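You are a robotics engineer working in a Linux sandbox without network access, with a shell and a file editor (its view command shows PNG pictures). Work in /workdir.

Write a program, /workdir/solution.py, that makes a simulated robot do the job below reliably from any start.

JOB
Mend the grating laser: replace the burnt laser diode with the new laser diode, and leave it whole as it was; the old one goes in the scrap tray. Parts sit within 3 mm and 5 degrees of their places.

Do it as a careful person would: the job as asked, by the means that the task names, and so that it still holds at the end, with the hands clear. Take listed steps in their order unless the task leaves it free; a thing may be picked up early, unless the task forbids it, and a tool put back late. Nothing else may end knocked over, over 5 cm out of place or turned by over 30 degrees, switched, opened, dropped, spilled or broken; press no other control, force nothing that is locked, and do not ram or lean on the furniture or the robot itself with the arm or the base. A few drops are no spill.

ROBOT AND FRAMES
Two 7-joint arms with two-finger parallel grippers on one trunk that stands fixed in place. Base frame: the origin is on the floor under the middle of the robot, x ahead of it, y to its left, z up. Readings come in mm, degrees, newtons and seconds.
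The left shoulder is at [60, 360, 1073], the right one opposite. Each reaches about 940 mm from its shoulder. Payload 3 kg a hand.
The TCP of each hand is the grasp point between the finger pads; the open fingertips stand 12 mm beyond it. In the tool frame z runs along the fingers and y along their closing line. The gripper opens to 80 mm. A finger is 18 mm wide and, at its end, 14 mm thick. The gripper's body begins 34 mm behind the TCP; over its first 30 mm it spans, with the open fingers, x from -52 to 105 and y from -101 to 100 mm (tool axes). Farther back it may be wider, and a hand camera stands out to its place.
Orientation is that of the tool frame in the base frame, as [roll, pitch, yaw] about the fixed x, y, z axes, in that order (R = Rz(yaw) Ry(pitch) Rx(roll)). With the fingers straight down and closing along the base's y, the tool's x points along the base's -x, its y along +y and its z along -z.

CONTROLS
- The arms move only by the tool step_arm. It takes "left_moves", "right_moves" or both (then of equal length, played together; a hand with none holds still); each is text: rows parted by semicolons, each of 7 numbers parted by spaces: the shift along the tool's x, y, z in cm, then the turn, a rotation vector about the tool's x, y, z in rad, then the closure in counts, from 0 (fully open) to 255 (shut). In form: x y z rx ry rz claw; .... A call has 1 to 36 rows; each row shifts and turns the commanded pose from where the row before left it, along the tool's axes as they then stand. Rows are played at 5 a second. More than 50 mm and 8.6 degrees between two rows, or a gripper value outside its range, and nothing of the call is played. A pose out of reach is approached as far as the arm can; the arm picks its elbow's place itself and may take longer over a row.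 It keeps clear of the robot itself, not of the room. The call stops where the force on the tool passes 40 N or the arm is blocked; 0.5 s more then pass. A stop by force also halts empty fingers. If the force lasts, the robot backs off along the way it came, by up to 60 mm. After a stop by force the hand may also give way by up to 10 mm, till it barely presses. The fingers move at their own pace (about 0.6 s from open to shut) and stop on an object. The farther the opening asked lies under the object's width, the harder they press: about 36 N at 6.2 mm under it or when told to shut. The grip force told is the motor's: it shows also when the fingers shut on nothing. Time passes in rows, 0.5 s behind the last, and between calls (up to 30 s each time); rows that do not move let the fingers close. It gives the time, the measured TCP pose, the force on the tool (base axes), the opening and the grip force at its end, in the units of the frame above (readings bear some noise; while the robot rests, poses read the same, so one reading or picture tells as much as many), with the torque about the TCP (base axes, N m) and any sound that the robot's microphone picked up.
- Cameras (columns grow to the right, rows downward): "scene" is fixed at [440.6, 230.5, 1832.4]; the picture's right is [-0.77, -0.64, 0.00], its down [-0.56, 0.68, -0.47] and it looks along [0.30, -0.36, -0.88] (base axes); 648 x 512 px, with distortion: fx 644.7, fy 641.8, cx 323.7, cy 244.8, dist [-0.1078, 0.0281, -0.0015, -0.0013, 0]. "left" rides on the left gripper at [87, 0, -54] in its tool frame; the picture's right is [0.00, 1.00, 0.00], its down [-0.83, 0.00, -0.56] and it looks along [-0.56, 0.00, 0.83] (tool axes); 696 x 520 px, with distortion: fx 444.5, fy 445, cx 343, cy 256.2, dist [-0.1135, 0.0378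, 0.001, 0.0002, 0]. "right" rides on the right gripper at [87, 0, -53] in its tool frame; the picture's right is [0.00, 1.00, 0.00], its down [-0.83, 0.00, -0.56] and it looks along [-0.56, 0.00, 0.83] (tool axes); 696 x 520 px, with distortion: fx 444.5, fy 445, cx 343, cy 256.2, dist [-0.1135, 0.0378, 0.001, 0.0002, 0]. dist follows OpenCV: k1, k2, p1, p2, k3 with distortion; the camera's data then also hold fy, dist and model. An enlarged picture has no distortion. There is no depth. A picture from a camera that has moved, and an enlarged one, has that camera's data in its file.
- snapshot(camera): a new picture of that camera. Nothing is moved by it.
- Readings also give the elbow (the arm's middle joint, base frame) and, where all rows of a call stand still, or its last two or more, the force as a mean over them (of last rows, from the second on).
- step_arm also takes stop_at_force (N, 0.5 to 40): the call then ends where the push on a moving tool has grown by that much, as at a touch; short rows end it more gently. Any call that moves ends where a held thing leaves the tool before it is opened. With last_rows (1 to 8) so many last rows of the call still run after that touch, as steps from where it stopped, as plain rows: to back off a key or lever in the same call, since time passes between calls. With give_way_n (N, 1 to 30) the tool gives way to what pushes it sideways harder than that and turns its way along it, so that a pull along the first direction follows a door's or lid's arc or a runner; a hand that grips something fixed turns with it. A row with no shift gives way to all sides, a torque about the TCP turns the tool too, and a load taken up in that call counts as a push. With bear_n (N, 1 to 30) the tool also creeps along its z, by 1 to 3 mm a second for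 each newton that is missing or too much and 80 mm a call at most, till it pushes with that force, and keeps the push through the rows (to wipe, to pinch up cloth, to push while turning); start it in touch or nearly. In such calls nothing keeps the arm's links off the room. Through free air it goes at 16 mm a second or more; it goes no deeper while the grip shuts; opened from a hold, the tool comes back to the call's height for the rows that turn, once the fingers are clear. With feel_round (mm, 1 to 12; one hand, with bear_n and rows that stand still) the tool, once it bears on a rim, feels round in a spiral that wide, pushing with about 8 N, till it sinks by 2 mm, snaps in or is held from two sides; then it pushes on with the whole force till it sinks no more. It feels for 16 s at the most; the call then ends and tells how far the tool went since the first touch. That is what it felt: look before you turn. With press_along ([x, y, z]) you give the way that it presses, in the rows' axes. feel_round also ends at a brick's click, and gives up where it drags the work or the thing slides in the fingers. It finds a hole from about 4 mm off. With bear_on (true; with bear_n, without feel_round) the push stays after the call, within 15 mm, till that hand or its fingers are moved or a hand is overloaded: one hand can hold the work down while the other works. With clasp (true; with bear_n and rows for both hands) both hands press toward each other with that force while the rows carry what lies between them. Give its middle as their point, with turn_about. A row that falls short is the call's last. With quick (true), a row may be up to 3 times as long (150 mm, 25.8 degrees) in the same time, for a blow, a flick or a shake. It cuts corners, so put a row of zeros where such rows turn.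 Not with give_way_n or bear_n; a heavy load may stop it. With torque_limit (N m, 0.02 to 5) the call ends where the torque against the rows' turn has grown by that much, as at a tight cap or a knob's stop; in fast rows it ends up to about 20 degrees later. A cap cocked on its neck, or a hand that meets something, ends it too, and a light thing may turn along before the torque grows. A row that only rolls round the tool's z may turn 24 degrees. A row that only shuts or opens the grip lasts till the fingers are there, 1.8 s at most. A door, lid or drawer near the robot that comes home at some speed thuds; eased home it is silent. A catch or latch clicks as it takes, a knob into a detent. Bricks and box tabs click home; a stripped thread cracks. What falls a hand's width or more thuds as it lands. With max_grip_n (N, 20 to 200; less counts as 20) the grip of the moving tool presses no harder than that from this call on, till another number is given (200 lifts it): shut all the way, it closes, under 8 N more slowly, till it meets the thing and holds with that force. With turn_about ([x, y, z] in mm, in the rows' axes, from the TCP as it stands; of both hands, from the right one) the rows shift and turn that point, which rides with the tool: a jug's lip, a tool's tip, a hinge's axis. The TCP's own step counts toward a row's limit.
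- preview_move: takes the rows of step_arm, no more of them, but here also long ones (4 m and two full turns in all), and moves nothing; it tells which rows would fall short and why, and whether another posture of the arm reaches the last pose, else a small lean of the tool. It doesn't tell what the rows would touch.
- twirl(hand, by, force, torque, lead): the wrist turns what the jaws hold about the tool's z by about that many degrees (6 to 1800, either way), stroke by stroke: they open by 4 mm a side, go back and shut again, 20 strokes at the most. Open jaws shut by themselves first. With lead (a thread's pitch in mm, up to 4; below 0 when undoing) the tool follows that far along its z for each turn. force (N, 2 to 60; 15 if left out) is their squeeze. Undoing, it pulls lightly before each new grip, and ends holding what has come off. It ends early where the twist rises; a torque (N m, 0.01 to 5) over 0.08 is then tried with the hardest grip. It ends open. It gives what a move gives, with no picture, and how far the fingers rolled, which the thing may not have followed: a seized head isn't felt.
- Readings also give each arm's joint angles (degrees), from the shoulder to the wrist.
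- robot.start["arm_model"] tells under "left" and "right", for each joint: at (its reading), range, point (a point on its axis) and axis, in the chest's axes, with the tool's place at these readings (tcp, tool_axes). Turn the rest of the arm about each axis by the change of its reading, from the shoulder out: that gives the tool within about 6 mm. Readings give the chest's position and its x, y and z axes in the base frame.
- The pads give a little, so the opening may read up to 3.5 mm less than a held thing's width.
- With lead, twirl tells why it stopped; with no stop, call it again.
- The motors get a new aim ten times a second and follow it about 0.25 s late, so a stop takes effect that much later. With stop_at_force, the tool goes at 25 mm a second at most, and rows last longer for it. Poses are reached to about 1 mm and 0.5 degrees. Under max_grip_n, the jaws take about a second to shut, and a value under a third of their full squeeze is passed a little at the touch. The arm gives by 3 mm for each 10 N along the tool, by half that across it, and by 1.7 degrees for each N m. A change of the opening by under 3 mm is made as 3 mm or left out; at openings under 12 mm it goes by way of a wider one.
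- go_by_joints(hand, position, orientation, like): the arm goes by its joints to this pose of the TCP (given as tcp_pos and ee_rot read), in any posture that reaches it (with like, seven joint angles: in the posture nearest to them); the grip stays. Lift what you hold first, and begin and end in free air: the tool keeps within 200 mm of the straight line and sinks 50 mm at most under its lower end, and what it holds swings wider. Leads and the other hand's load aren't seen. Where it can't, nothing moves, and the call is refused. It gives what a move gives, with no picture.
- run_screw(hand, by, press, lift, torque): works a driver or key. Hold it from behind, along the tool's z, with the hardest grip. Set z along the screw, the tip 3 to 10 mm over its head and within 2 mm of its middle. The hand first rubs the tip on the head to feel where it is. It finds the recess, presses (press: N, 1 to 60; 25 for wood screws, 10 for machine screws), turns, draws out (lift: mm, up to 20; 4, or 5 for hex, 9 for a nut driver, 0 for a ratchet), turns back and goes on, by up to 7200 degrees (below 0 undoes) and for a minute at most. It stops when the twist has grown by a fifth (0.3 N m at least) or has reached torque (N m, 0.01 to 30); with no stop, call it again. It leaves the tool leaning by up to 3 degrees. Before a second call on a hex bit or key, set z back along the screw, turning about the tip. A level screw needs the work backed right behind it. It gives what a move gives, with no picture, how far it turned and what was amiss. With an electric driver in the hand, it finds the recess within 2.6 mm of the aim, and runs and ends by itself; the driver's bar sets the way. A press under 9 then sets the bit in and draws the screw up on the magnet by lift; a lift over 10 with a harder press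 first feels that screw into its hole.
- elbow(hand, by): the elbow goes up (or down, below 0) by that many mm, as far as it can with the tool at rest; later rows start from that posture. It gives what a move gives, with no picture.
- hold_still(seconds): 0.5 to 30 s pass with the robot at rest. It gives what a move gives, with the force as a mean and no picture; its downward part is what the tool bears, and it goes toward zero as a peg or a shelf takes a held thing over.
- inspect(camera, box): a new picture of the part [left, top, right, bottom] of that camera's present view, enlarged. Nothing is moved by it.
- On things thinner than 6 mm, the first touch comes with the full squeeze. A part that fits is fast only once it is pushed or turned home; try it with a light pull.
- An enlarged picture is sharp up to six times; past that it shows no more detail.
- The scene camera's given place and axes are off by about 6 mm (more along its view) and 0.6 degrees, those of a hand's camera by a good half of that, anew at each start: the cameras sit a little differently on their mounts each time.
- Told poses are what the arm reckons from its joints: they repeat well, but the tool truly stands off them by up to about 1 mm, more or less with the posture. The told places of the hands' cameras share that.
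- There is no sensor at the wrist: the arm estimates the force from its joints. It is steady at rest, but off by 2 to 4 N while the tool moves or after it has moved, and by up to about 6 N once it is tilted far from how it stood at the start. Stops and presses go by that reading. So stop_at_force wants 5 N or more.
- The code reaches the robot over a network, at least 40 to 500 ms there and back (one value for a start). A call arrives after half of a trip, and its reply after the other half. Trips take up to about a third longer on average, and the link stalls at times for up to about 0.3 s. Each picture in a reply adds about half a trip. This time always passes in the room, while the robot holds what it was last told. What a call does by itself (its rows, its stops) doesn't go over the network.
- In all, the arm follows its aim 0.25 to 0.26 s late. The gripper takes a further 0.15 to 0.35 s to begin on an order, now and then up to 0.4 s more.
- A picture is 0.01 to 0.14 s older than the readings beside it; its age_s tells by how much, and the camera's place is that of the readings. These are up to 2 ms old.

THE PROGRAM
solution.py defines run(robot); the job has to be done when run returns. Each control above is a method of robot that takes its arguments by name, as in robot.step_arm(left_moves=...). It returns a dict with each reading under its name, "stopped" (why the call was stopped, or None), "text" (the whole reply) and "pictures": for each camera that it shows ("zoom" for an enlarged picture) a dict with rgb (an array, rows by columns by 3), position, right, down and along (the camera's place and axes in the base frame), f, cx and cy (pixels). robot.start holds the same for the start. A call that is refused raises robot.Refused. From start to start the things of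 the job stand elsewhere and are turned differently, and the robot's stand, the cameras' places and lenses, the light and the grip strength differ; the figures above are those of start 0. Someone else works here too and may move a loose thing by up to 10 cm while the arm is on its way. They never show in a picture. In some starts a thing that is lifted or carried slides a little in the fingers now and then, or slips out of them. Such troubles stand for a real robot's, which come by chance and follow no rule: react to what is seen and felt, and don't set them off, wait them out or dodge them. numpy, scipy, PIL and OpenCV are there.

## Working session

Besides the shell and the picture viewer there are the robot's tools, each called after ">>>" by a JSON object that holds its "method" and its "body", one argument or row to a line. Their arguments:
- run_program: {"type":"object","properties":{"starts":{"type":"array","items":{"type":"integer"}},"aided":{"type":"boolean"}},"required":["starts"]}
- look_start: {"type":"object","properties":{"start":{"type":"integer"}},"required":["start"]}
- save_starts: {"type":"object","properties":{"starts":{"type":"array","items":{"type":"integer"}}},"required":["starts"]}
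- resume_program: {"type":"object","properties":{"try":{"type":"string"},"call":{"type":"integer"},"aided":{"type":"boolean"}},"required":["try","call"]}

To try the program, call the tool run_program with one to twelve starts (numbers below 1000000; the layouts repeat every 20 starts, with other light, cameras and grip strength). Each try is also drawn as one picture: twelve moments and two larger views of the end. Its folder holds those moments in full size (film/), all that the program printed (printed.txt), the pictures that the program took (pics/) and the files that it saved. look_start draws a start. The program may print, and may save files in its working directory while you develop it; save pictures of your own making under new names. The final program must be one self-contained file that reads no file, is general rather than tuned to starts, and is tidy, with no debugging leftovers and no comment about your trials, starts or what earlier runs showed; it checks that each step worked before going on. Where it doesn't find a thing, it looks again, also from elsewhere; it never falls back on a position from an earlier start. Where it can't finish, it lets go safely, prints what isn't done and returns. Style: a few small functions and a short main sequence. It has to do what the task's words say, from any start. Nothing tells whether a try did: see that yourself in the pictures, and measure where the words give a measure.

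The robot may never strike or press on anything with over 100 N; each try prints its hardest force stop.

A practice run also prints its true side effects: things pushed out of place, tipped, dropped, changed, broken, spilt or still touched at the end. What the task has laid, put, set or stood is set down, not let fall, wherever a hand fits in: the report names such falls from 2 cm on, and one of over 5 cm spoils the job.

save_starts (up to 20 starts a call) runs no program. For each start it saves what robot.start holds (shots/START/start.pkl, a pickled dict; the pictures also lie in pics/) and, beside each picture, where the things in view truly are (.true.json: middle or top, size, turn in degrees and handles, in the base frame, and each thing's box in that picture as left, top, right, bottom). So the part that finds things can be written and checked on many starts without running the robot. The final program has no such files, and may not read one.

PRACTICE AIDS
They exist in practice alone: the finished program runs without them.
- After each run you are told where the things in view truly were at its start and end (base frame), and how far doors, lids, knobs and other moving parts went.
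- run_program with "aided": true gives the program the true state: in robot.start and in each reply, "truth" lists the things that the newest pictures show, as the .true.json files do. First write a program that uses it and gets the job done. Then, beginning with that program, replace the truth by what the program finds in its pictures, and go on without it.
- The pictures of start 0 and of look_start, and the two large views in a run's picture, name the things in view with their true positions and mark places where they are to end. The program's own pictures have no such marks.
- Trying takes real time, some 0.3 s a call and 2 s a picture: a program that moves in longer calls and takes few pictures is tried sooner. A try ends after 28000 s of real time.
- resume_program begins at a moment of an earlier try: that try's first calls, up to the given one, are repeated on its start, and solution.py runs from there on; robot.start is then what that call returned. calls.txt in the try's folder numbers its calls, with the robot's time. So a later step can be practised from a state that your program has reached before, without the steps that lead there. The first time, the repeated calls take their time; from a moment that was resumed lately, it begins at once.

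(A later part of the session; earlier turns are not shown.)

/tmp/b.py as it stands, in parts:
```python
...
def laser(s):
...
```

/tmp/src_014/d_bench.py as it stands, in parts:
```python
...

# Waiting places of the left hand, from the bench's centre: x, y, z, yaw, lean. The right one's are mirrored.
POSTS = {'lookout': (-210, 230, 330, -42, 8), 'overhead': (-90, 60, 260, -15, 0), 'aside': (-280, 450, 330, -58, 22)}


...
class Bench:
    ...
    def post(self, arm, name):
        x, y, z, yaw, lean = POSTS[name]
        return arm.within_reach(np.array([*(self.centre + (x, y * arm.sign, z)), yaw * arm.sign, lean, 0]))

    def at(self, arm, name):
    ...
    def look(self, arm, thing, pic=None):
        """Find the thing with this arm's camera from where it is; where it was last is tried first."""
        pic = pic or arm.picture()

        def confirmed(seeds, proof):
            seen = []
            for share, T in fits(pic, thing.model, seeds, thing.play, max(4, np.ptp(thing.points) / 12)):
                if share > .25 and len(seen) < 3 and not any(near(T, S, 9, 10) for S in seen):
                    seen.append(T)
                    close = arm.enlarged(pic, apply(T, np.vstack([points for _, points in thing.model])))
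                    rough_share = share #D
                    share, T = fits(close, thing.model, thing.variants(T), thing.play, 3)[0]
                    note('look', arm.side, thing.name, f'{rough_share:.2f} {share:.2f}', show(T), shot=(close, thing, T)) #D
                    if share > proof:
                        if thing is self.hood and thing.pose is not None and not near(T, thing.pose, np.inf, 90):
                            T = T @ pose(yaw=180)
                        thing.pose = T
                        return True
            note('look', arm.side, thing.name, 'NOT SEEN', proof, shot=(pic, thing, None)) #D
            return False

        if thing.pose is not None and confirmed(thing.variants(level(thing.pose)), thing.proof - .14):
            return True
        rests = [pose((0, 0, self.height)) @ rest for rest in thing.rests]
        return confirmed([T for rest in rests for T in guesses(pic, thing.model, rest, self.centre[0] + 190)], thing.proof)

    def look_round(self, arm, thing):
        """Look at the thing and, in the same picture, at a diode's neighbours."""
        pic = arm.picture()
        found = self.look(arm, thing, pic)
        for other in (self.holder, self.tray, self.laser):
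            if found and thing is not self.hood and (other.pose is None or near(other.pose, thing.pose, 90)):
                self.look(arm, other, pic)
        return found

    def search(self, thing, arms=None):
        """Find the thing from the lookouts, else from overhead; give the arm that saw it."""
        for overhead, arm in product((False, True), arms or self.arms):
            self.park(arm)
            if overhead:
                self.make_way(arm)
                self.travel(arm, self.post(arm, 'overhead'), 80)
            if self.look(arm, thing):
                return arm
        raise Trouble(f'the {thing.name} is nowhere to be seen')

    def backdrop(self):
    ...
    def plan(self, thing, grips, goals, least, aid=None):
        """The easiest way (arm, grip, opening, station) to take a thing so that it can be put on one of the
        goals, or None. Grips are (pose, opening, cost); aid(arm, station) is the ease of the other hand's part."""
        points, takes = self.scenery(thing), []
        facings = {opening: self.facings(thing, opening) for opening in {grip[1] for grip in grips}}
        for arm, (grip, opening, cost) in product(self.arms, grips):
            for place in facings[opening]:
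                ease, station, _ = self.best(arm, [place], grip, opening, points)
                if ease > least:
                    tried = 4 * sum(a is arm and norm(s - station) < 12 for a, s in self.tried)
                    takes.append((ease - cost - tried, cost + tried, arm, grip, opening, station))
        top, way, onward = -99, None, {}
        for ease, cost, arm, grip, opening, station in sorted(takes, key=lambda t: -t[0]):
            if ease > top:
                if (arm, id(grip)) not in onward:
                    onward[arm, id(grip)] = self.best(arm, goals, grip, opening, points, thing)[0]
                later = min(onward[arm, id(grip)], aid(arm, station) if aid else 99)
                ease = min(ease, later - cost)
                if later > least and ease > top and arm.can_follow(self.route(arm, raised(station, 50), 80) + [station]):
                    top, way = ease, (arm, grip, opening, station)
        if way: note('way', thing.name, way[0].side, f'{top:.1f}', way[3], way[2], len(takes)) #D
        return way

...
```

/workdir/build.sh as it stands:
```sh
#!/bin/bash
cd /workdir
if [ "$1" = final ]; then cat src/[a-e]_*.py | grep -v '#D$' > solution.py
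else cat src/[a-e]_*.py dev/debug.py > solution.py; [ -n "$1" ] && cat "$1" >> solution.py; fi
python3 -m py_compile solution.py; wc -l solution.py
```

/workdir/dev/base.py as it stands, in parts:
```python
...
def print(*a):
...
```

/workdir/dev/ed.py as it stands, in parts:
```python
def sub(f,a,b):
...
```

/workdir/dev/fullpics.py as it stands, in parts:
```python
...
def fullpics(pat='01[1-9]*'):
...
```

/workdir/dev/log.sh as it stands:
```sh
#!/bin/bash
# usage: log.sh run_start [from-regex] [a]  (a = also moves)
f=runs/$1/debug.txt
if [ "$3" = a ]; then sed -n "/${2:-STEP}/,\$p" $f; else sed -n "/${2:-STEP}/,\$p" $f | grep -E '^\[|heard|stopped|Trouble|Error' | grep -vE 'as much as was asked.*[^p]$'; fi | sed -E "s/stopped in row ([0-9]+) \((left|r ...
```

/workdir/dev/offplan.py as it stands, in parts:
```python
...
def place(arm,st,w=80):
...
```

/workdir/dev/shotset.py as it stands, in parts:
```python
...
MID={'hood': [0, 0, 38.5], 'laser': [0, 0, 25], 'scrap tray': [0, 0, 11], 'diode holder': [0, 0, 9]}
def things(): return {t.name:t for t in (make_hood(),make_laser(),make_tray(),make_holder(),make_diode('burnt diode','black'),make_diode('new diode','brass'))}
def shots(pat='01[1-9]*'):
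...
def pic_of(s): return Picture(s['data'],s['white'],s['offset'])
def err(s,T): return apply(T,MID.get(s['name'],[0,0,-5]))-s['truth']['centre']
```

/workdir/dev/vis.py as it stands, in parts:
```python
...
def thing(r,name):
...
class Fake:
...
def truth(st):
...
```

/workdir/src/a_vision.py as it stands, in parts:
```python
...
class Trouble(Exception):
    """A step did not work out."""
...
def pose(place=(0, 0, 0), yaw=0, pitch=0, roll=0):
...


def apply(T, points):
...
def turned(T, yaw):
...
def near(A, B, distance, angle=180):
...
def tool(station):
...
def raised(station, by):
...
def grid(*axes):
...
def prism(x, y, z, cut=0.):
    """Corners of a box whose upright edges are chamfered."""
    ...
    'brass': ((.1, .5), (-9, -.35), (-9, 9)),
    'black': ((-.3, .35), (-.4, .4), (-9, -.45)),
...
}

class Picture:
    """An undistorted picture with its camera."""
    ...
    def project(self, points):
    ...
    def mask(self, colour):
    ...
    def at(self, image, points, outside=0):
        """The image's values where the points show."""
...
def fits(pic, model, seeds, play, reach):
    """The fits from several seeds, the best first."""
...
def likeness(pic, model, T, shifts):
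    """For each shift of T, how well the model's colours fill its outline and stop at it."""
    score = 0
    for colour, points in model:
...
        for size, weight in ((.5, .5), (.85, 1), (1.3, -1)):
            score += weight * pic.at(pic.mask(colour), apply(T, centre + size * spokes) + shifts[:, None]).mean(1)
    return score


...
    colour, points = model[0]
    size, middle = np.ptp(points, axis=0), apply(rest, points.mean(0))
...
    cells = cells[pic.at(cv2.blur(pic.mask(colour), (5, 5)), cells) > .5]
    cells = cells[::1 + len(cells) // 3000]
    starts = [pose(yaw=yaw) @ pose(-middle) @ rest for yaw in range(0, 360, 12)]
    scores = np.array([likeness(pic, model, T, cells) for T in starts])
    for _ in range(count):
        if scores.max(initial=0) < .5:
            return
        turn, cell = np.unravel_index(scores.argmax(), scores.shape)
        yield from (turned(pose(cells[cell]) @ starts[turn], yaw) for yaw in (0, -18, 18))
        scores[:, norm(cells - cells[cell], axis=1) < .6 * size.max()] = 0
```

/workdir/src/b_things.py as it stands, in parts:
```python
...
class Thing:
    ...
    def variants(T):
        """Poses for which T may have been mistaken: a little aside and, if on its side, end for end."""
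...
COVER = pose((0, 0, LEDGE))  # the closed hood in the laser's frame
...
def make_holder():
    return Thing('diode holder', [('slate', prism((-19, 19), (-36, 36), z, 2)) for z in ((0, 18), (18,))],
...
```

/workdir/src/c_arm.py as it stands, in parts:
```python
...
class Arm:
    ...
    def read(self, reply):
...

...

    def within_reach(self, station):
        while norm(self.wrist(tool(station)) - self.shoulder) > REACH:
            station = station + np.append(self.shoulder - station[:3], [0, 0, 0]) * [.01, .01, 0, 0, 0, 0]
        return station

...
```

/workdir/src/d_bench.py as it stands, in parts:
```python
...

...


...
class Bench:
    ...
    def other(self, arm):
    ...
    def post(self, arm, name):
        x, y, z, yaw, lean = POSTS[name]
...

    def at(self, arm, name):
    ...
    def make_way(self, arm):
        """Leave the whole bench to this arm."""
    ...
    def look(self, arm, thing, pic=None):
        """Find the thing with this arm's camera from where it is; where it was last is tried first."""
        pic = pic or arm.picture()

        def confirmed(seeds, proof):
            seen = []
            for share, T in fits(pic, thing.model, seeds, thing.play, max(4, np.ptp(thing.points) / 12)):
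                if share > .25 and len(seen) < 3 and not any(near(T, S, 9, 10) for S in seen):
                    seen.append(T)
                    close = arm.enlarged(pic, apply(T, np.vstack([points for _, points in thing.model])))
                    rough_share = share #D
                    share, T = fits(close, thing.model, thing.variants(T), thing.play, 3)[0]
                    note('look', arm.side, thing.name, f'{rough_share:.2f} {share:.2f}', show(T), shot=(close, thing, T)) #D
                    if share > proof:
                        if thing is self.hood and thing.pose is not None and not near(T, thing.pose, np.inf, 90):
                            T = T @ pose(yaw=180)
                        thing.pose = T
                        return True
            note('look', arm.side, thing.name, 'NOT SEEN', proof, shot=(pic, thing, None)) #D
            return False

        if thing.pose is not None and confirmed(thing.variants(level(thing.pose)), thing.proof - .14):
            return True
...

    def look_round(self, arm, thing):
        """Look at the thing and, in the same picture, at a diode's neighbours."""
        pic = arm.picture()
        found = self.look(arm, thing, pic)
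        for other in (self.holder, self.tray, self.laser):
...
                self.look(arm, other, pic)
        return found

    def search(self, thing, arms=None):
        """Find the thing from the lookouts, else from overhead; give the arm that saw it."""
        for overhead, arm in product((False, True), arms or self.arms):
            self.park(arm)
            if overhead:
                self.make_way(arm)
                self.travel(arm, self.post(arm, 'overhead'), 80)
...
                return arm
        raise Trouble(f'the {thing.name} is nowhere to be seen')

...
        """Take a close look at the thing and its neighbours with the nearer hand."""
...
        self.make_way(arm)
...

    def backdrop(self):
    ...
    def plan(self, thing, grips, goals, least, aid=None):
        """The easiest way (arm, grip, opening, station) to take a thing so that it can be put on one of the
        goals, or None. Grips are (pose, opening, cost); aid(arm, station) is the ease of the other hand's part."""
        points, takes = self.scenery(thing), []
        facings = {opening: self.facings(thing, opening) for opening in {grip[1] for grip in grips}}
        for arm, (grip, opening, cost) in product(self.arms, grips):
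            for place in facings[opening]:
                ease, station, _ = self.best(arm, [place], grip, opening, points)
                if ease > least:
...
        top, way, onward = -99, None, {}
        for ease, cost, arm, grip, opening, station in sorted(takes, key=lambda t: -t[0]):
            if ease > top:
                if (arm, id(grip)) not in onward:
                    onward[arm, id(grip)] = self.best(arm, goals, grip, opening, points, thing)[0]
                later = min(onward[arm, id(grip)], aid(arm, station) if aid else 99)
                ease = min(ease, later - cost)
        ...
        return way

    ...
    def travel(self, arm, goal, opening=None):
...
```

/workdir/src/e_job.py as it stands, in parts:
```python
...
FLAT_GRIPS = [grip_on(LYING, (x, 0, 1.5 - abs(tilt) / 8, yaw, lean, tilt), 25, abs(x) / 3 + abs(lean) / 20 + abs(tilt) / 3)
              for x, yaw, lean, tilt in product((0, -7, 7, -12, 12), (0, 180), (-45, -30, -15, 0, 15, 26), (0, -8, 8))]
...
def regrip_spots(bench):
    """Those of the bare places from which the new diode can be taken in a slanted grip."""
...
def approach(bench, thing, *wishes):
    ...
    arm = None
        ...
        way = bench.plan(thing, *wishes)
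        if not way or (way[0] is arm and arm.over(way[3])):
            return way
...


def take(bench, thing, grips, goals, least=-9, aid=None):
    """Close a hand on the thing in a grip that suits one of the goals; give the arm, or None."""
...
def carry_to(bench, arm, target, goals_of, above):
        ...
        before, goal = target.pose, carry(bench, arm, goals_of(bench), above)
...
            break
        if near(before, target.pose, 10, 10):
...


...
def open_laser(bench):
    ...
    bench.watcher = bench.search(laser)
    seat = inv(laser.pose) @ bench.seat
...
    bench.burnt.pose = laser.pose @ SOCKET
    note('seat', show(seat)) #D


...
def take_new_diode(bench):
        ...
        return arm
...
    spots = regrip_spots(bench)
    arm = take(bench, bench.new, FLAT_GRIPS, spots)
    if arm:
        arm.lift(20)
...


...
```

View /workdir/runs/014_start5/film.png

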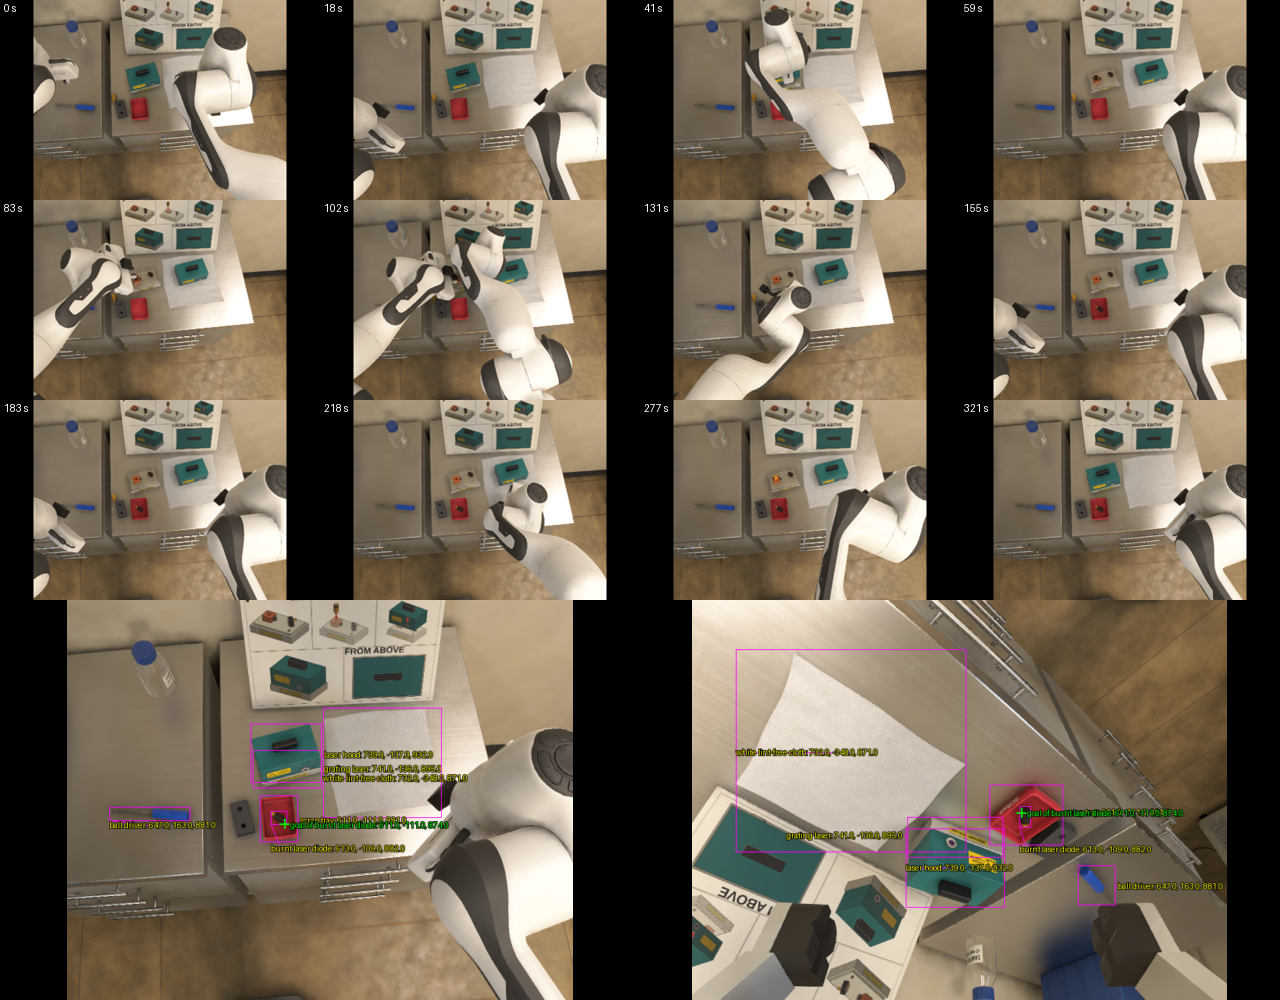

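```bash
cd /workdir; cat dev/ed.py; cp -r src /tmp/src_014; cat > /tmp/e.py <<'EOF'
exec(open('dev/ed.py').read())
sub(A,"""    'black': ((-.3, .35), (-.4, .4), (-9, -.45)),
""","""    'black': ((-.3, .35), (-.4, .4), (-9, -.45)),
    'slate': ((-.2, .03), (.02, .4), (-9, -.2)),
""")
sub(A,"""        centre, spokes = points.mean(0), points[::1 + len(points) // 20] - points.mean(0)
""","""        centre, sides = points.mean(0), np.diag(np.ptp(points, axis=0) / 2)[:2]
        spokes = np.vstack([points[::1 + len(points) // 20] - centre] + 2 * [sides, -sides])
""")
sub(A,'''def guesses(pic, model, rest, far, count=3):
    """The likeliest poses of a model that is at rest like `rest`, but anywhere up to x = far and turned anyhow."""
    colour, points = model[0]
    step, middle = np.ptp(points, axis=0).min() / 8, apply(rest, points.mean(0))
    cells = grid(np.arange(400, far, step), np.arange(-650, 650, step), middle[2:])
''','''def guesses(pic, model, rest, count=4):
    """The likeliest poses of a model that lies like `rest`, but anywhere on the bench round it and turned anyhow."""
    colour, points = model[0]
    size, middle = np.ptp(points, axis=0), apply(rest, points.mean(0))
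    cells = middle + grid(np.arange(-260, 190, size.min() / 8), np.arange(-450, 450, size.min() / 8), [0])
''')
sub(A,"< 6 * step] = 0","< .6 * size.max()] = 0")
sub(B,"""[('black', prism((-19, 19), (-36, 36), z, 2)) for z in ((0, 18), (18,))],
                 [[(-19, 19), (-36, 36), (0, 18)]])""","""[('slate', prism((-19, 19), (-36, 36), z, 2)) for z in ((0, 18), (18,))],
                 [[(-19, 19), (-36, 36), (0, 18)]], proof=.6)""")
sub(D,"""        rests = [pose((0, 0, self.height)) @ rest for rest in thing.rests]
        return confirmed([T for rest in rests for T in guesses(pic, thing.model, rest, self.centre[0] + 190)], thing.proof)
""","""        return confirmed([T for rest in thing.rests for T in guesses(pic, thing.model, pose(self.centre) @ rest)], thing.proof)
""")
sub(D,"""# Waiting places of the left hand, from the bench's centre: x, y, z, yaw, lean. The right one's are mirrored.
POSTS = {'lookout': (-210, 230, 330, -42, 8), 'overhead': (-90, 60, 260, -15, 0), 'aside': (-280, 450, 330, -58, 22)}
""","""# Stations of the left hand from the bench's centre, 'aside' from its shoulder. The right one's are mirrored.
POSTS = {'lookout': (-210, 230, 330, -42, 8), 'overhead': (-90, 60, 260, -15, 0), 'aside': (450, 180, 110, -30, 0)}
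""")
sub(D,"""        return arm.within_reach(np.array([*(self.centre + (x, y * arm.sign, z)), yaw * arm.sign, lean, 0]))
""","""        origin = arm.shoulder if name == 'aside' else self.centre
        return arm.within_reach(np.array([*(origin + (x, y * arm.sign, z)), yaw * arm.sign, lean, 0]))
""")
sub(D,"""            if self.look(arm, thing):
                return arm
        raise Trouble(f'the {thing.name} is nowhere to be seen')
""","""            if self.look_round(arm, thing):
                return arm
        raise Trouble(f'the {thing.name} is nowhere to be seen')

    def peer(self, thing):
        \"\"\"Take a close look at the thing and its neighbours with the nearer hand.\"\"\"
        arm = self.arms[int(thing.pose[1, 3] > 0)]
        self.make_way(arm)
        self.travel(arm, arm.within_reach(np.array([*thing.pose[:3, 3] + (0, 0, 120), -30 * arm.sign, 0, 0])), 80)
        self.look_round(arm, thing)
""")
sub(D,"""            if found and thing is not self.hood and (other.pose is None or near(other.pose, thing.pose, 90)):
""","""            if found and thing in (self.burnt, self.new) and (other.pose is None or near(other.pose, thing.pose, 90)):
""")
sub(D,"""                    tried = 4 * sum(a is arm and norm(s - station) < 12 for a, s in self.tried)
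                    takes.append((ease - cost - tried, cost + tried, arm, grip, opening, station))
""","""                    extra = 4 * sum(a is arm and norm(s - station) < 12 for a, s in self.tried) + 2 * (not arm.over(station))
                    takes.append((ease - cost - extra, cost + extra, arm, grip, opening, station))
""")
sub(C,"""    def within_reach(self""","""    def over(self, station):
        return near(self.T, tool(raised(station, 60)), 16, 20)

    def within_reach(self""")
sub(J,"""(way[0] is arm and near(arm.T, tool(raised(way[3], 60)), 16, 20))""","""(way[0] is arm and arm.over(way[3]))""")
sub(J,"""        if not (bench.look(arm, target) or bench.look(bench.other(arm), target)):
""","""        if not bench.look(arm, target):
""")
sub(J,"""    seat = inv(laser.pose) @ bench.seat
    bench.seat = seat if near(seat, COVER, 10, 4) else COVER
""","""    seat = inv(laser.pose) @ bench.seat
    cover = turned(COVER, 180 * (seat[0, 0] < 0))
    bench.seat = seat if near(seat, cover, 10, 4) else cover
""")
sub(J,"""    spots = regrip_spots(bench)
    arm = take(bench, bench.new, FLAT_GRIPS, spots)
""","""    bench.peer(bench.new)
    spots = regrip_spots(bench)
    arm = take(bench, bench.new, FLAT_GRIPS, spots)
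""")
EOF
python3 /tmp/e.py && ./build.sh
```

```text
def sub(f,a,b):
    s=open(f).read(); assert s.count(a)==1,(f,a,s.count(a)); open(f,'w').write(s.replace(a,b))
A='src/a_vision.py'; C='src/c_arm.py'; D='src/d_bench.py'; B='src/b_things.py'; J='src/e_job.py'
1181 solution.py
```

```bash
cd /workdir; export OMP_NUM_THREADS=1 OPENBLAS_NUM_THREADS=1; cat > /tmp/t.py <<'EOF'
exec(open('/workdir/dev/fullpics.py').read())
import collections
old={}; exec(open('/tmp/src_014/a_vision.py').read(),old)
def items():
    cnt=collections.Counter()
    for name,st,pic in fullpics('01[0-4]*'):
        key=st,name[-4:],tuple((pic.place/60).round()); cnt[key]+=1
        if cnt[key]==1 and pic.place[2]>1150: yield name,st,pic
    for st in range(20):
        s=Fake(st).start
        for c in ('left','right'): yield f's{st}:{c}',st,Picture(s['pictures'][c])
res=collections.Counter(); TH=things()
N={'hood':'laser hood','laser':'grating laser','scrap tray':'scrap tray','new diode':'new laser diode'}
for i,(name,st,pic) in enumerate(items()):
    if i%2!=int(sys.argv[1]): continue
    tr=truth(st%20); c=np.array([tr['grating laser']['centre'][0]-50,tr['grating laser']['centre'][1],870])
    for n,tn in N.items():
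        if tn not in tr: continue
        H=TH[n]; p=np.array(tr[tn]['centre']); uv=pic.project(p)
        if ((uv<25)|(uv>pic.size-25)).any(): continue
        r=[]
        for seeds in ([T for rest in H.rests for T in old['guesses'](pic,H.model,pose((0,0,870))@rest,c[0]+190)],[T for rest in H.rests for T in guesses(pic,H.model,pose(c)@rest)]):
            F=fits(pic,H.model,seeds,H.play,max(4,np.ptp(H.points)/12)); seen=[]; ok=0
            for s,T in F:
                if s>.25 and len(seen)<3 and not any(near(T,S,9,10) for S in seen):
                    seen.append(T)
                    if norm(apply(T,MID.get(n,[0,0,-5]))-p)<14: ok=max(ok,s)
            r.append(ok)
        res[n,'old']+=int(r[0]>.4); res[n,'new']+=int(r[1]>.4)
        if r[0]>r[1]+.12: print(name,n,np.round(r,2),flush=True)
print(sorted(res.items()))
EOF
(python3 /tmp/t.py 0 > /tmp/o0 & python3 /tmp/t.py 1 > /tmp/o1; wait); cat /tmp/o0 /tmp/o1 | sort | cut -c1-300
cat > /tmp/t2.py <<'EOF'
exec(open('/workdir/dev/shotset.py').read())
H=make_holder()
for s in shots('01[0-4]*'):
    if s['name']=='diode holder' and s['T'] is not None and s['truth']:
        pic=pic_of(s); sh,T=fits(pic,H.model,H.variants(s['T']),H.play,3)[0]; e=err(s,T)
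        print(s['id'],f'{sh:.2f}',e if norm(e)<15 else 'FALSE',end=' ; ')
EOF
python3 /tmp/t2.py | cut -c1-3500
```

```text
013_start13:016_left new diode [0.6 0. ]
013_start7:005_left hood [0.9 0. ]
[(('hood', 'new'), 19), (('hood', 'old'), 18), (('laser', 'new'), 0), (('laser', 'old'), 0), (('new diode', 'new'), 23), (('new diode', 'old'), 23), (('scrap tray', 'new'), 20), (('scrap tray', 'old'), 20)]
[(('hood', 'new'), 23), (('hood', 'old'), 23), (('laser', 'new'), 0), (('laser', 'old'), 0), (('new diode', 'new'), 18), (('new diode', 'old'), 19), (('scrap tray', 'new'), 28), (('scrap tray', 'old'), 29)]
s0:right hood [0.7 0.5]
s1:left scrap tray [0.9 0.7]
s7:left scrap tray [0.9 0.5]
s8:right scrap tray [0.7 0. ]
010_14:4 0.91 [-0.5 -0.9 -0.7] ; 010_5:2 0.23 FALSE ; 010_5:8 0.97 [ 0.1  1.4 -1.3] ; 011_14:2 0.39 FALSE ; 011_14:5 0.92 [ 0.6 -1.1 -0.2] ; 011_18:2 0.07 FALSE ; 011_18:5 0.90 [-0.6 -0.9 -0.9] ; 011_18:6 0.00 FALSE ; 011_5:2 0.22 FALSE ; 011_5:3 0.21 FALSE ; 011_5:8 0.97 [ 0.1  1.2 -1.2] ; 013_13:2 0.22 FALSE ; 013_13:3 0.06 FALSE ; 013_13:6 0.94 [ 1.1 -0.1 -0.4] ; 013_14:2 0.04 FALSE ; 013_14:3 0.03 FALSE ; 013_14:6 0.91 [-0.3 -0.8 -0.5] ; 013_14:22 0.85 [0.1 1.4 0.3] ; 013_14:25 0.18 FALSE ; 013_17:2 0.05 FALSE ; 013_17:5 0.91 [ 0.8 -0.1 -1.2] ; 013_17:188 0.97 [ 1.1  0.8 -0.9] ; 013_17:191 0.98 [ 0.2  0.6 -0.1] ; 013_18:2 0.04 FALSE ; 013_18:3 0.06 FALSE ; 013_18:4 0.37 FALSE ; 013_18:7 0.90 [-1.  -0.5 -0.9] ; 013_18:138 0.90 [ 1.8 -0.2  1. ] ; 013_5:6 0.05 FALSE ; 013_5:7 0.21 FALSE ; 013_5:8 0.20 FALSE ; 013_5:11 0.96 [-0.2  1.1 -1. ] ; 013_5:27 0.55 [ 1.8 -1.5  0.1] ; 013_5:29 0.55 [ 1.9 -1.6  0.1] ; 013_5:30 0.22 FALSE ; 013_5:31 0.24 FALSE ; 013_7:2 0.04 FALSE ; 013_7:3 0.00 FALSE ; 013_7:4 0.03 FALSE ; 013_7:10 0.90 [-1.1 -0.3 -0.8] ; 014_13:4 0.96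 [ 0.5 -0.2 -0.2] ; 014_14:2 0.39 FALSE ; 014_14:5 0.92 [ 0.3 -0.7  0.2] ; 014_14:27 0.78 [0.4 1.2 0.3] ; 014_14:32 0.73 [0.5 1.2 0.4] ; 014_14:39 0.80 [0.5 1.1 0.4] ; 014_17:2 0.05 FALSE ; 014_17:5 0.00 FALSE ; 014_17:6 0.00 FALSE ; 014_17:17 0.29 FALSE ; 014_17:18 0.00 FALSE ; 014_17:19 0.29 FALSE ; 014_17:29 0.00 FALSE ; 014_17:30 0.04 FALSE ; 014_17:36 0.20 FALSE ; 014_17:37 0.16 FALSE ; 014_17:38 0.18 FALSE ; 014_17:42 0.15 FALSE ; 014_17:48 0.00 FALSE ; 014_17:49 0.19 FALSE ; 014_17:55 0.99 [-0.3  0.6 -0.5] ; 014_5:2 0.22 FALSE ; 014_5:6 0.09 FALSE ; 014_5:16 0.22 FALSE ; 014_5:17 0.22 FALSE ; 014_5:18 0.27 FALSE ; 
```

```bash
cd /workdir; export OMP_NUM_THREADS=1 OPENBLAS_NUM_THREADS=1; sed -i 's/\[\[(-19, 19), (-36, 36), (0, 18)\]\], proof=.6)/[[(-19, 19), (-36, 36), (0, 18)]])/' src/b_things.py; cat > /tmp/t.py <<'EOF'
exec(open('/workdir/dev/fullpics.py').read())
import collections
def G(pic, model, rest, count, rad, dyaw):
    colour, points = model[0]
    size, middle = np.ptp(points, axis=0), apply(rest, points.mean(0))
    cells = middle + grid(np.arange(-260, 190, size.min() / 8), np.arange(-450, 450, size.min() / 8), [0])
    cells = cells[pic.at(cv2.blur(pic.mask(colour), (5, 5)), cells) > .5]
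    cells = cells[::1 + len(cells) // 3000]
    yaws=np.arange(0,360,12)
    starts = [pose(yaw=yaw) @ pose(-middle) @ rest for yaw in yaws]
    scores = np.array([likeness(pic, model, T, cells) for T in starts])
    for _ in range(count):
        if scores.max(initial=0) < .5:
            return
        turn, cell = np.unravel_index(scores.argmax(), scores.shape)
        yield from (turned(pose(cells[cell]) @ starts[turn], yaw) for yaw in (0, -18, 18))
        scores -= dyaw[0]*np.outer(np.cos(np.radians(yaws-yaws[turn]))**2>dyaw[1], norm(cells - cells[cell], axis=1) < rad * size.max())
def items():
    cnt=collections.Counter()
    for name,st,pic in fullpics('01[0-4]*'):
        key=st,name[-4:],tuple((pic.place/60).round()); cnt[key]+=1
        if cnt[key]==1 and pic.place[2]>1150: yield name,st,pic
    for st in range(20):
        s=Fake(st).start
        for c in ('left','right'): yield f's{st}:{c}',st,Picture(s['pictures'][c])
res=collections.defaultdict(lambda:np.zeros(4,int)); TH=things()
N={'hood':'laser hood','scrap tray':'scrap tray','new diode':'new laser diode','diode holder':'diode holder'}
for i,(name,st,pic) in enumerate(items()):
    if i%2!=int(sys.argv[1]): continue
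    tr=truth(st%20); c=np.array([tr['grating laser']['centre'][0]-50,tr['grating laser']['centre'][1],870])
    for n,tn in N.items():
        if tn not in tr: continue
        H=TH[n]; p=np.array(tr[tn]['centre']); uv=pic.project(p)
        if ((uv<25)|(uv>pic.size-25)).any(): continue
        r=[]
        for args in ((4,.6,(9,-1)),(6,.35,(9,-1)),(6,.6,(9,.7)),(6,.6,(.25,.7))):
            seeds=[T for rest in H.rests for T in G(pic,H.model,pose(c)@rest,*args)]
            F=fits(pic,H.model,seeds,H.play,max(4,np.ptp(H.points)/12)); seen=[]; ok=0
            for s,T in F:
                if s>.25 and len(seen)<3 and not any(near(T,S,9,10) for S in seen):
                    seen.append(T)
                    if norm(apply(T,MID.get(n,[0,0,-5]))-p)<14: ok=max(ok,s)
            r.append(ok)
        res[n]+=np.array(r)>.4
        if max(r)>min(r)+.15: print(name,n,' '.join(f'{v:.2f}' for v in r),flush=True)
print(sorted(res.items()))
EOF
(python3 /tmp/t.py 0 > /tmp/o0 & python3 /tmp/t.py 1 > /tmp/o1; wait); cat /tmp/o0 /tmp/o1 | sort | cut -c1-300
```

```text
010_start5:018_right new diode 0.00 0.40 0.00 0.00
013_start13:016_left new diode 0.00 0.00 0.57 0.57
013_start7:005_left hood 0.00 0.00 0.87 0.87
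[('diode holder', array([17, 17, 17, 17])), ('hood', array([23, 23, 25, 25])), ('new diode', array([18, 18, 19, 19])), ('scrap tray', array([28, 28, 29, 29]))]
[('diode holder', array([30, 30, 30, 30])), ('hood', array([19, 19, 19, 19])), ('new diode', array([23, 23, 23, 23])), ('scrap tray', array([20, 20, 20, 20]))]
s0:right hood 0.51 0.51 0.72 0.72
s17:right hood 0.00 0.00 0.58 0.58
s4:left scrap tray 0.43 0.43 0.64 0.64
s7:left scrap tray 0.46 0.46 0.86 0.86
s8:right scrap tray 0.00 0.00 0.67 0.67
```

```bash
cd /workdir; cat > /tmp/e.py <<'EOF'
exec(open('dev/ed.py').read())
sub(A,"def guesses(pic, model, rest, count=4):","def guesses(pic, model, rest, count=6):")
sub(A,"""    starts = [pose(yaw=yaw) @ pose(-middle) @ rest for yaw in range(0, 360, 12)]
""","""    yaws = np.arange(0, 360, 12)
    starts = [pose(yaw=yaw) @ pose(-middle) @ rest for yaw in yaws]
""")
sub(A,"""        scores[:, norm(cells - cells[cell], axis=1) < .6 * size.max()] = 0
""","""        scores[np.ix_((yaws - yaws[turn] + 30) % 180 < 60, norm(cells - cells[cell], axis=1) < .6 * size.max())] = 0
""")
EOF
python3 /tmp/e.py && ./build.sh
```

```text
1182 solution.py
```

>>> {"method": "run_program", "body": {
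  "starts": [13,17,7,18,10,15],
  "aided": true
}}

```text
start 13: the program ran to its end; ended at 526 s after 293 calls; force stops 0; side effects: none; picture: runs/015_start13/film.png
truly, at the start (base frame, mm): grating laser middle [761.0, 71.0, 895.0], turned -90.0 degrees; laser hood middle [760.0, 71.0, 932.0], turned -90.0 degrees; new laser diode middle [615.0, 124.0, 878.0], turned -37.0 degrees; ecdl scrap top [635.0, 49.0, 874.0], turned -174.0 degrees; scrap tray middle [635.0, 49.0, 881.0], turned -174.0 degrees; ball driver middle [647.0, 363.0, 881.0], turned 80.0 degrees; white lint-free cloth middle [732.0, -148.0, 871.0], its own corners [[615.0, -279.0, 874.0], [854.0, -267.0, 871.0], [844.0, -25.0, 871.0], [605.0, -37.0, 871.0]], 100% lying open; diode holder middle [583.0, 151.0, 879.0], turned -70.0 degrees; top tool cabinet drawer middle [732.0, -90.0, 744.0], slid to 0.0 (shut 0.0, open 445.0)
truly, at the end (base frame, mm): grating laser middle [761.0, 71.0, 895.0], turned -92.0 degrees; laser hood middle [760.0, 78.0, 935.0], turned -92.0 degrees; burnt laser diode middle [636.0, 49.0, 882.0], turned -24.0 degrees; ecdl scrap top [635.0, 49.0, 874.0], turned -174.0 degrees; ball driver middle [647.0, 363.0, 881.0], turned 80.0 degrees; diode holder middle [583.0, 151.0, 879.0], turned -70.0 degrees; scrap tray middle [635.0, 49.0, 881.0], turned -174.0 degrees
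truly, parts that move: top tool cabinet drawer slides from 0 (shut) to 445 (open) mm: 0 at the start, 0 to 0 on the way, 0 at the end; second tool cabinet drawer slides from 0 (shut) to 445 (open) mm: 0 at the start, 0 to 0 on the way, 0 at the end; top optics cabinet drawer slides from 0 (shut) to 445 (open) mm: 0 at the start, 0 to 0 on the way, 0 at the end
fit_new_diode: the fingers missed the new diode
close_laser: the hood sits askew
close_laser: the hood sits askew
close_laser: the hood sits askew
close_laser: the hood sits askew
The laser is mended.

start 17: the program ran to its end; ended at 349 s after 173 calls; force stops 0; side effects: none; picture: runs/015_start17/film.png
truly, at the start (base frame, mm): grating laser middle [752.0, -14.0, 895.0], turned -99.0 degrees; laser hood middle [751.0, -14.0, 932.0], turned -99.0 degrees; new laser diode middle [567.0, 44.0, 878.0], turned 23.0 degrees; ecdl scrap top [591.0, -35.0, 874.0], turned -90.0 degrees; ball driver middle [647.0, 263.0, 881.0], turned 80.0 degrees; white lint-free cloth middle [732.0, -248.0, 871.0], its own corners [[615.0, -379.0, 874.0], [854.0, -367.0, 871.0], [844.0, -125.0, 871.0], [605.0, -137.0, 871.0]], 100% lying open; scrap tray middle [591.0, -35.0, 881.0], turned -90.0 degrees; diode holder middle [609.0, 67.0, 879.0], turned -92.0 degrees; cap middle [970.0, 250.0, 999.0], turned 0.0 degrees
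truly, at the end (base frame, mm): grating laser middle [752.0, -14.0, 895.0], turned -99.0 degrees; laser hood middle [751.0, -13.0, 932.0], turned -99.0 degrees; new laser diode middle [757.0, 16.0, 924.0], turned 71.0 degrees; burnt laser diode middle [596.0, -37.0, 882.0], turned 95.0 degrees; ecdl scrap top [591.0, -35.0, 874.0], turned -90.0 degrees; scrap tray middle [591.0, -35.0, 881.0], turned -90.0 degrees; white lint-free cloth middle [732.0, -248.0, 871.0], its own corners [[615.0, -379.0, 874.0], [854.0, -367.0, 871.0], [844.0, -125.0, 871.0], [605.0, -137.0, 871.0]], 100% lying open
truly, parts that move: top tool cabinet drawer slides from 0 (shut) to 445 (open) mm: 0 at the start, 0 to 0 on the way, 0 at the end; second tool cabinet drawer slides from 0 (shut) to 445 (open) mm: 0 at the start, 0 to 0 on the way, 0 at the end; top optics cabinet drawer slides from 0 (shut) to 445 (open) mm: 0 at the start, 0 to 0 on the way, 0 at the end; second optics cabinet drawer slides from 0 (shut) to 445 (open) mm: 0 at the start, 0 to 0 on the way, 0 at the end
The laser is mended.

start 7: the program ran to its end; ended at 489 s after 239 calls; force stops 0; side effects: none; picture: runs/015_start7/film.png
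truly, at the start (base frame, mm): grating laser middle [799.0, -126.0, 895.0], turned -86.0 degrees; laser hood middle [797.0, -126.0, 932.0], turned -86.0 degrees; new laser diode middle [892.0, -66.0, 878.0], turned 29.0 degrees; ecdl scrap top [660.0, -131.0, 874.0], turned 92.0 degrees; scrap tray middle [660.0, -131.0, 881.0], turned 92.0 degrees; ball driver middle [747.0, 163.0, 881.0], turned 80.0 degrees; white lint-free cloth middle [832.0, -348.0, 871.0], its own corners [[715.0, -479.0, 874.0], [954.0, -467.0, 871.0], [944.0, -225.0, 871.0], [705.0, -237.0, 871.0]], 100% lying open; diode holder middle [690.0, -32.0, 879.0], turned -90.0 degrees
truly, at the end (base frame, mm): grating laser middle [798.0, -126.0, 895.0], turned -86.0 degrees; laser hood middle [812.0, -336.0, 909.0], turned -87.0 degrees; new laser diode middle [936.0, -142.0, 878.0], turned 21.0 degrees; burnt laser diode middle [666.0, -129.0, 882.0], turned 98.0 degrees; ecdl scrap top [660.0, -131.0, 874.0], turned 92.0 degrees; ball driver middle [747.0, 163.0, 881.0], turned 80.0 degrees; diode holder middle [690.0, -32.0, 879.0], turned -90.0 degrees; scrap tray middle [660.0, -131.0, 881.0], turned 92.0 degrees
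truly, parts that move: top tool cabinet drawer slides from 0 (shut) to 445 (open) mm: 0 at the start, 0 to 0 on the way, 0 at the end; second tool cabinet drawer slides from 0 (shut) to 445 (open) mm: 0 at the start, 0 to 0 on the way, 0 at the end; top optics cabinet drawer slides from 0 (shut) to 445 (open) mm: 0 at the start, 0 to 0 on the way, 0 at the end
fit_new_diode: the fingers missed the new diode
fit_new_diode: the new diode is nowhere to be seen
fit_new_diode: the new diode is nowhere to be seen
fit_new_diode: the new diode is nowhere to be seen
fit_new_diode: the new diode is nowhere to be seen
fit_new_diode: the new diode is nowhere to be seen
Not done: fitting the new diode, putting the hood back

start 18: the program ran to its end; ended at 405 s after 181 calls; force stops 1, the hardest at 40 N; side effects: none; picture: runs/015_start18/film.png
truly, at the start (base frame, mm): grating laser middle [795.0, -117.0, 895.0], turned -144.0 degrees; laser hood middle [794.0, -116.0, 932.0], turned -144.0 degrees; new laser diode middle [641.0, -77.0, 878.0], turned 119.0 degrees; ecdl scrap top [640.0, -163.0, 874.0], turned 84.0 degrees; ball driver middle [697.0, 163.0, 881.0], turned 80.0 degrees; diode holder middle [640.0, -32.0, 879.0], turned -90.0 degrees; scrap tray middle [640.0, -163.0, 881.0], turned 84.0 degrees; cap middle [1020.0, 150.0, 999.0], turned 0.0 degrees; lab bottle middle [1020.0, 150.0, 938.0], turned 0.0 degrees; white lint-free cloth middle [782.0, -348.0, 871.0], its own corners [[665.0, -479.0, 874.0], [904.0, -467.0, 871.0], [894.0, -225.0, 871.0], [655.0, -237.0, 871.0]], 100% lying open
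truly, at the end (base frame, mm): grating laser middle [795.0, -117.0, 895.0], turned -145.0 degrees; laser hood middle [794.0, -116.0, 933.0], turned -145.0 degrees; new laser diode middle [820.0, -99.0, 929.0], turned -148.0 degrees; burnt laser diode middle [635.0, -161.0, 882.0], turned 78.0 degrees; ecdl scrap top [640.0, -163.0, 874.0], turned 84.0 degrees; scrap tray middle [640.0, -163.0, 881.0], turned 84.0 degrees; white lint-free cloth middle [782.0, -348.0, 871.0], its own corners [[665.0, -479.0, 874.0], [904.0, -467.0, 871.0], [893.0, -225.0, 871.0], [655.0, -238.0, 871.0]], 100% lying open
truly, parts that move: top tool cabinet drawer slides from 0 (shut) to 445 (open) mm: 0 at the start, 0 to 0 on the way, 0 at the end; second tool cabinet drawer slides from 0 (shut) to 445 (open) mm: 0 at the start, 0 to 0 on the way, 0 at the end; third tool cabinet drawer slides from 0 (shut) to 445 (open) mm: 0 at the start, 0 to 0 on the way, 0 at the end
fit_new_diode: the new diode is not home
close_laser: the hood left the fingers
The laser is mended.

start 10: the program ran to its end; ended at 299 s after 168 calls; force stops 0; side effects: none; picture: runs/015_start10/film.png
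truly, at the start (base frame, mm): grating laser middle [756.0, 15.0, 895.0], turned -147.0 degrees; laser hood middle [755.0, 17.0, 932.0], turned -147.0 degrees; new laser diode middle [670.0, 145.0, 878.0], turned 97.0 degrees; ecdl scrap top [591.0, 15.0, 874.0], turned -90.0 degrees; ball driver middle [647.0, 313.0, 881.0], turned 80.0 degrees; diode holder middle [615.0, 122.0, 879.0], turned -90.0 degrees; scrap tray middle [591.0, 15.0, 881.0], turned -90.0 degrees; white lint-free cloth middle [732.0, -198.0, 871.0], its own corners [[615.0, -329.0, 874.0], [854.0, -317.0, 871.0], [844.0, -75.0, 871.0], [605.0, -87.0, 871.0]], 100% lying open
truly, at the end (base frame, mm): grating laser middle [756.0, 15.0, 895.0], turned -147.0 degrees; laser hood middle [756.0, 17.0, 932.0], turned -147.0 degrees; new laser diode middle [781.0, 32.0, 924.0], turned -143.0 degrees; burnt laser diode middle [590.0, 16.0, 882.0], turned 119.0 degrees; ecdl scrap top [591.0, 15.0, 874.0], turned -90.0 degrees; white lint-free cloth middle [732.0, -198.0, 871.0], its own corners [[615.0, -329.0, 874.0], [854.0, -317.0, 871.0], [844.0, -75.0, 871.0], [605.0, -87.0, 871.0]], 100% lying open; scrap tray middle [591.0, 15.0, 881.0], turned -90.0 degrees; ball driver middle [647.0, 313.0, 881.0], turned 80.0 degrees
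truly, parts that move: top tool cabinet drawer slides from 0 (shut) to 445 (open) mm: 0 at the start, 0 to 0 on the way, 0 at the end; second tool cabinet drawer slides from 0 (shut) to 445 (open) mm: 0 at the start, 0 to 0 on the way, 0 at the end; top optics cabinet drawer slides from 0 (shut) to 445 (open) mm: 0 at the start, 0 to 0 on the way, 0 at the end; second optics cabinet drawer slides from 0 (shut) to 445 (open) mm: 0 at the start, 0 to 0 on the way, 0 at the end
The laser is mended.

start 15: the program ran to its end; ended at 269 s after 166 calls; force stops 0; side effects: none; picture: runs/015_start15/film.png
truly, at the start (base frame, mm): grating laser middle [777.0, -90.0, 895.0], turned -87.0 degrees; laser hood middle [776.0, -90.0, 932.0], turned -87.0 degrees; new laser diode middle [692.0, 1.0, 878.0], turned 115.0 degrees; ecdl scrap top [629.0, -94.0, 874.0], turned -49.0 degrees; white lint-free cloth middle [732.0, -298.0, 871.0], its own corners [[615.0, -429.0, 874.0], [854.0, -417.0, 871.0], [844.0, -175.0, 871.0], [605.0, -187.0, 871.0]], 100% lying open; scrap tray middle [629.0, -94.0, 881.0], turned -49.0 degrees; ball driver middle [647.0, 213.0, 881.0], turned 80.0 degrees; diode holder middle [638.0, 13.0, 879.0], turned -84.0 degrees; top tool cabinet drawer middle [732.0, -240.0, 744.0], slid to 0.0 (shut 0.0, open 445.0); laser leaflet middle [966.0, -170.0, 1003.0], turned -90.0 degrees
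truly, at the end (base frame, mm): grating laser middle [778.0, -90.0, 895.0], turned -87.0 degrees; laser hood middle [776.0, -90.0, 932.0], turned -87.0 degrees; new laser diode middle [776.0, -60.0, 924.0], turned 93.0 degrees; burnt laser diode middle [634.0, -93.0, 882.0], turned 125.0 degrees; ecdl scrap top [629.0, -94.0, 874.0], turned -49.0 degrees; white lint-free cloth middle [732.0, -298.0, 871.0], its own corners [[615.0, -429.0, 874.0], [854.0, -417.0, 871.0], [844.0, -175.0, 871.0], [605.0, -187.0, 871.0]], 100% lying open; scrap tray middle [629.0, -94.0, 881.0], turned -49.0 degrees
truly, parts that move: top tool cabinet drawer slides from 0 (shut) to 445 (open) mm: 0 at the start, 0 to 0 on the way, 0 at the end; second tool cabinet drawer slides from 0 (shut) to 445 (open) mm: 0 at the start, 0 to 0 on the way, 0 at the end; top optics cabinet drawer slides from 0 (shut) to 445 (open) mm: 0 at the start, 0 to 0 on the way, 0 at the end; second optics cabinet drawer slides from 0 (shut) to 445 (open) mm: 0 at the start, 0 to 0 on the way, 0 at the end
The laser is mended.
```

```bash
cd /workdir; W=175 dev/log.sh 015_start18 'STEP fit_new' | tail -n +12 | head -60
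```

```text
[93] look right diode holder 0.91 0.91 [641.8 -32.2 871.1] yaw 89.9 ERR [1.8 -0.2 1.1] ty -90.0 s26
[94] way new diode right 7.8 [644.2 -80.9 884.4 110.9 -0. 0. ] 44 309 
[98] take new diode short -0.6 width 34.8 
[99] carry new diode 12.4 [613.7 -320.5 886.1 126. -0. 0. ] 
[102] grip new diode 0.96 [0.1 -0.1 1.1] yaw 0.1 z [-0.008, 0.078, 0.997] ERR [1.4 -0. 1.1] ty 131.0 tilt 90 s27
[104] lay new diode short -2.4 
[107] way new diode right 7.9 [619.3 -310.3 886.9 35.9 -39.9 0.3] 25 6 
[111] look right new diode 1.00 0.95 [612. -310.8 879.2] yaw 35.6 z [0.813, 0.582, 0.0] ERR [-0. 0.3 1.2] ty 126.0 tilt 90 s28
[112] way new diode right 11.0 [616.1 -307.9 887.7 35.6 -40. -0. ] 25 6 
[116] take new diode short 0.5 width 14.7 
[117] carry new diode 13.0 [824.1 -106.8 933.8 83.3 50. 0. ] 
[120] grip new diode 0.82 [0.4 -0.6 -0.9] yaw -0.0 z [-0.006, 0.004, 1.0] ERR [0. -0.5 -1. ] ty -143.0 s29
[121] look right laser 0.82 0.82 [795.9 -117.3 868.9] yaw -144.0 ERR [0.9 -0.3 -1.1] ty -144.0 s30
[123] sink new diode short 9.8 [-0.2 -0.6 9.8 -0.1 0.1 -0.4] 
 <124> r t 288.7 n 8 [819.8 -107.4 937.4] [179.3 50. -96. ] F [-1.8 -1.6 3.2] w 14.7 J [-3 53 20 70 42 54 -100] {'bear_n': 10, 'feel_round': 4} stopped in row 8 (right hand): 
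[124] felt [1.2 1.6 3.6 0.3 0.3 0.3] 
 <126> r t 293.1 n 13 [819.2 -107.2 930.6] [179.7 50.9 -95.3] F [-2.2 -2.6 5.8] w 14.7 J [-3 54 21 70 42 54 -101] sf34 stopped in row 4 (right hand): the force on the tool pas
[126] pushed False [0.6 1.8 -3.2 1. 1.2 -0.1] 
[130] look right new diode 0.53 0.46 [820. -104. 925.2] yaw 86.2 ERR [-0. -5. -8.8] ty -148.0 tilt 4 s31
[131] look right new diode 0.36 0.45 [820.4 -99. 925.1] yaw 85.3 ERR [0.4 0. -8.9] ty -148.0 tilt 4 s32
[131] look right new diode NOT SEEN 0.47 s33
[132] look right new diode 0.49 0.32 [835.4 120.8 881.9] yaw -15.0 z [0.966, -0.258, -0.0] ERR [10.6 221.1 -47.1] ty -148.0 tilt 4 s34
[133] look right new diode 0.48 0.33 [835.6 115.6 883. ] yaw -10.3 z [0.984, -0.18, -0.0] ERR [10.7 215.5 -46. ] ty -148.0 tilt 4 s35
[134] look right new diode 0.44 0.35 [846.8 117.3 882.8] yaw 4.4 z [0.997, 0.077, -0.0] ERR [21.8 215.9 -46.2] ty -148.0 tilt 4 s36
[134] look right new diode NOT SEEN 0.61 s37
[134] TROUBLE the new diode is not home 
[136] STEP fit_new_diode 1 
[138] look right laser 0.85 0.74 [800.6 -115.1 869.6] yaw -144.6 ERR [5.6 1.9 -0.4] ty -144.0 s38
[140] look right new diode 0.40 0.64 [830.9 -91.6 929.6] yaw -145.9 ERR [10.9 7.4 -4.4] ty -148.0 tilt 4 s39
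[141] look right laser 0.87 0.73 [800.2 -115.5 870.2] yaw -144.7 ERR [5.2 1.5 0.2] ty -144.0 s40
[141] seated [-8.8 -1.7 0.8] 
[141] STEP close_laser 0 
[143] look right hood 0.76 0.68 [808. -368.8 873.9] yaw -145.2 z [0.0, 0.001, 1.0] ERR [-1. -2.7 3.4] ty -145.0 s41
[145] look right laser 0.87 0.74 [800.7 -115. 869.5] yaw -144.6 ERR [5.7 2. -0.5] ty -144.0 s42
[147] way hood right 9.9 [808. -368.7 947.8 34.9 14.9 -0.1] 32 4 
[149] look right hood 0.91 0.91 [809.3 -367.8 869.5] yaw -145.0 z [-0.002, 0.003, 1.0] ERR [0.3 -1.7 -1. ] ty -145.0 s43
[151] way hood right 12.4 [809.2 -367.6 943.4 35.1 15. -0.2] 32 4 
[155] take hood short 0.4 width 13.9 
[156] carry hood 13.2 [793.4 -118.4 967. 35.1 15. 0. ] 
 <157> r t 348.7 n 15 [797. -161.6 1017. ] [-179.6 14.6 -144.9] F [-0.6 0.3 1.6] w 0.0 J [8 35 9 81 0 51 -21] stopped in row 11 (right hand): the held thing left the tool; the
[157] TROUBLE the hood left the fingers 
[159] STEP close_laser 1 
[160] look right hood NOT SEEN 0.36 s44
[161] look right hood 0.69 0.69 [828.4 -245.5 874.9] yaw -131.5 z [-0.0, 0.001, 1.0] ERR [-0.6 -3.5 4.4] ty -131.0 s45
[163] look right laser 0.89 0.73 [800.4 -114.7 869.8] yaw -144.7 ERR [5.4 2.3 -0.2] ty -145.0 s46
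[164] way hood right 9.9 [828.4 -245.5 948.8 48.5 15. -0. ] 32 4 
[166] look right hood 0.92 0.92 [830.3 -243.6 869.7] yaw -131.3 z [-0.002, 0.001, 1.0] ERR [1.2 -1.5 -0.8] ty -131.0 s47
[167] way hood right 12.8 [830.1 -243.5 943.6 48.8 15.1 -0.1] 32 4 
[171] take hood short 0.0 width 13.9 
[172] carry hood 13.6 [792.8 -118.3 967.7 35. 15. 0. ] 
[174] grip hood 0.64 [-0. -0.2 -0.4] yaw -0.2 z [0.009, 0.001, 1.0] ERR [-0. -2.1 -1.3] ty -145.0 s48
[176] sink hood short 0.3 [0.9 0.5 0.3 0.2 -0.1 0.3] 
[179] look right hood 0.90 0.90 [794.8 -117.2 893.4] yaw -144.9 z [-0.008, -0.003, 1.0] ERR [0.4 -1.4 -1.1] ty -145.0 s49
[179] closed [-1.4 0.2 0.1] yaw 0.1 z [0.008, -0.002, 1.0] 
[179] STEP regroup 0 
```

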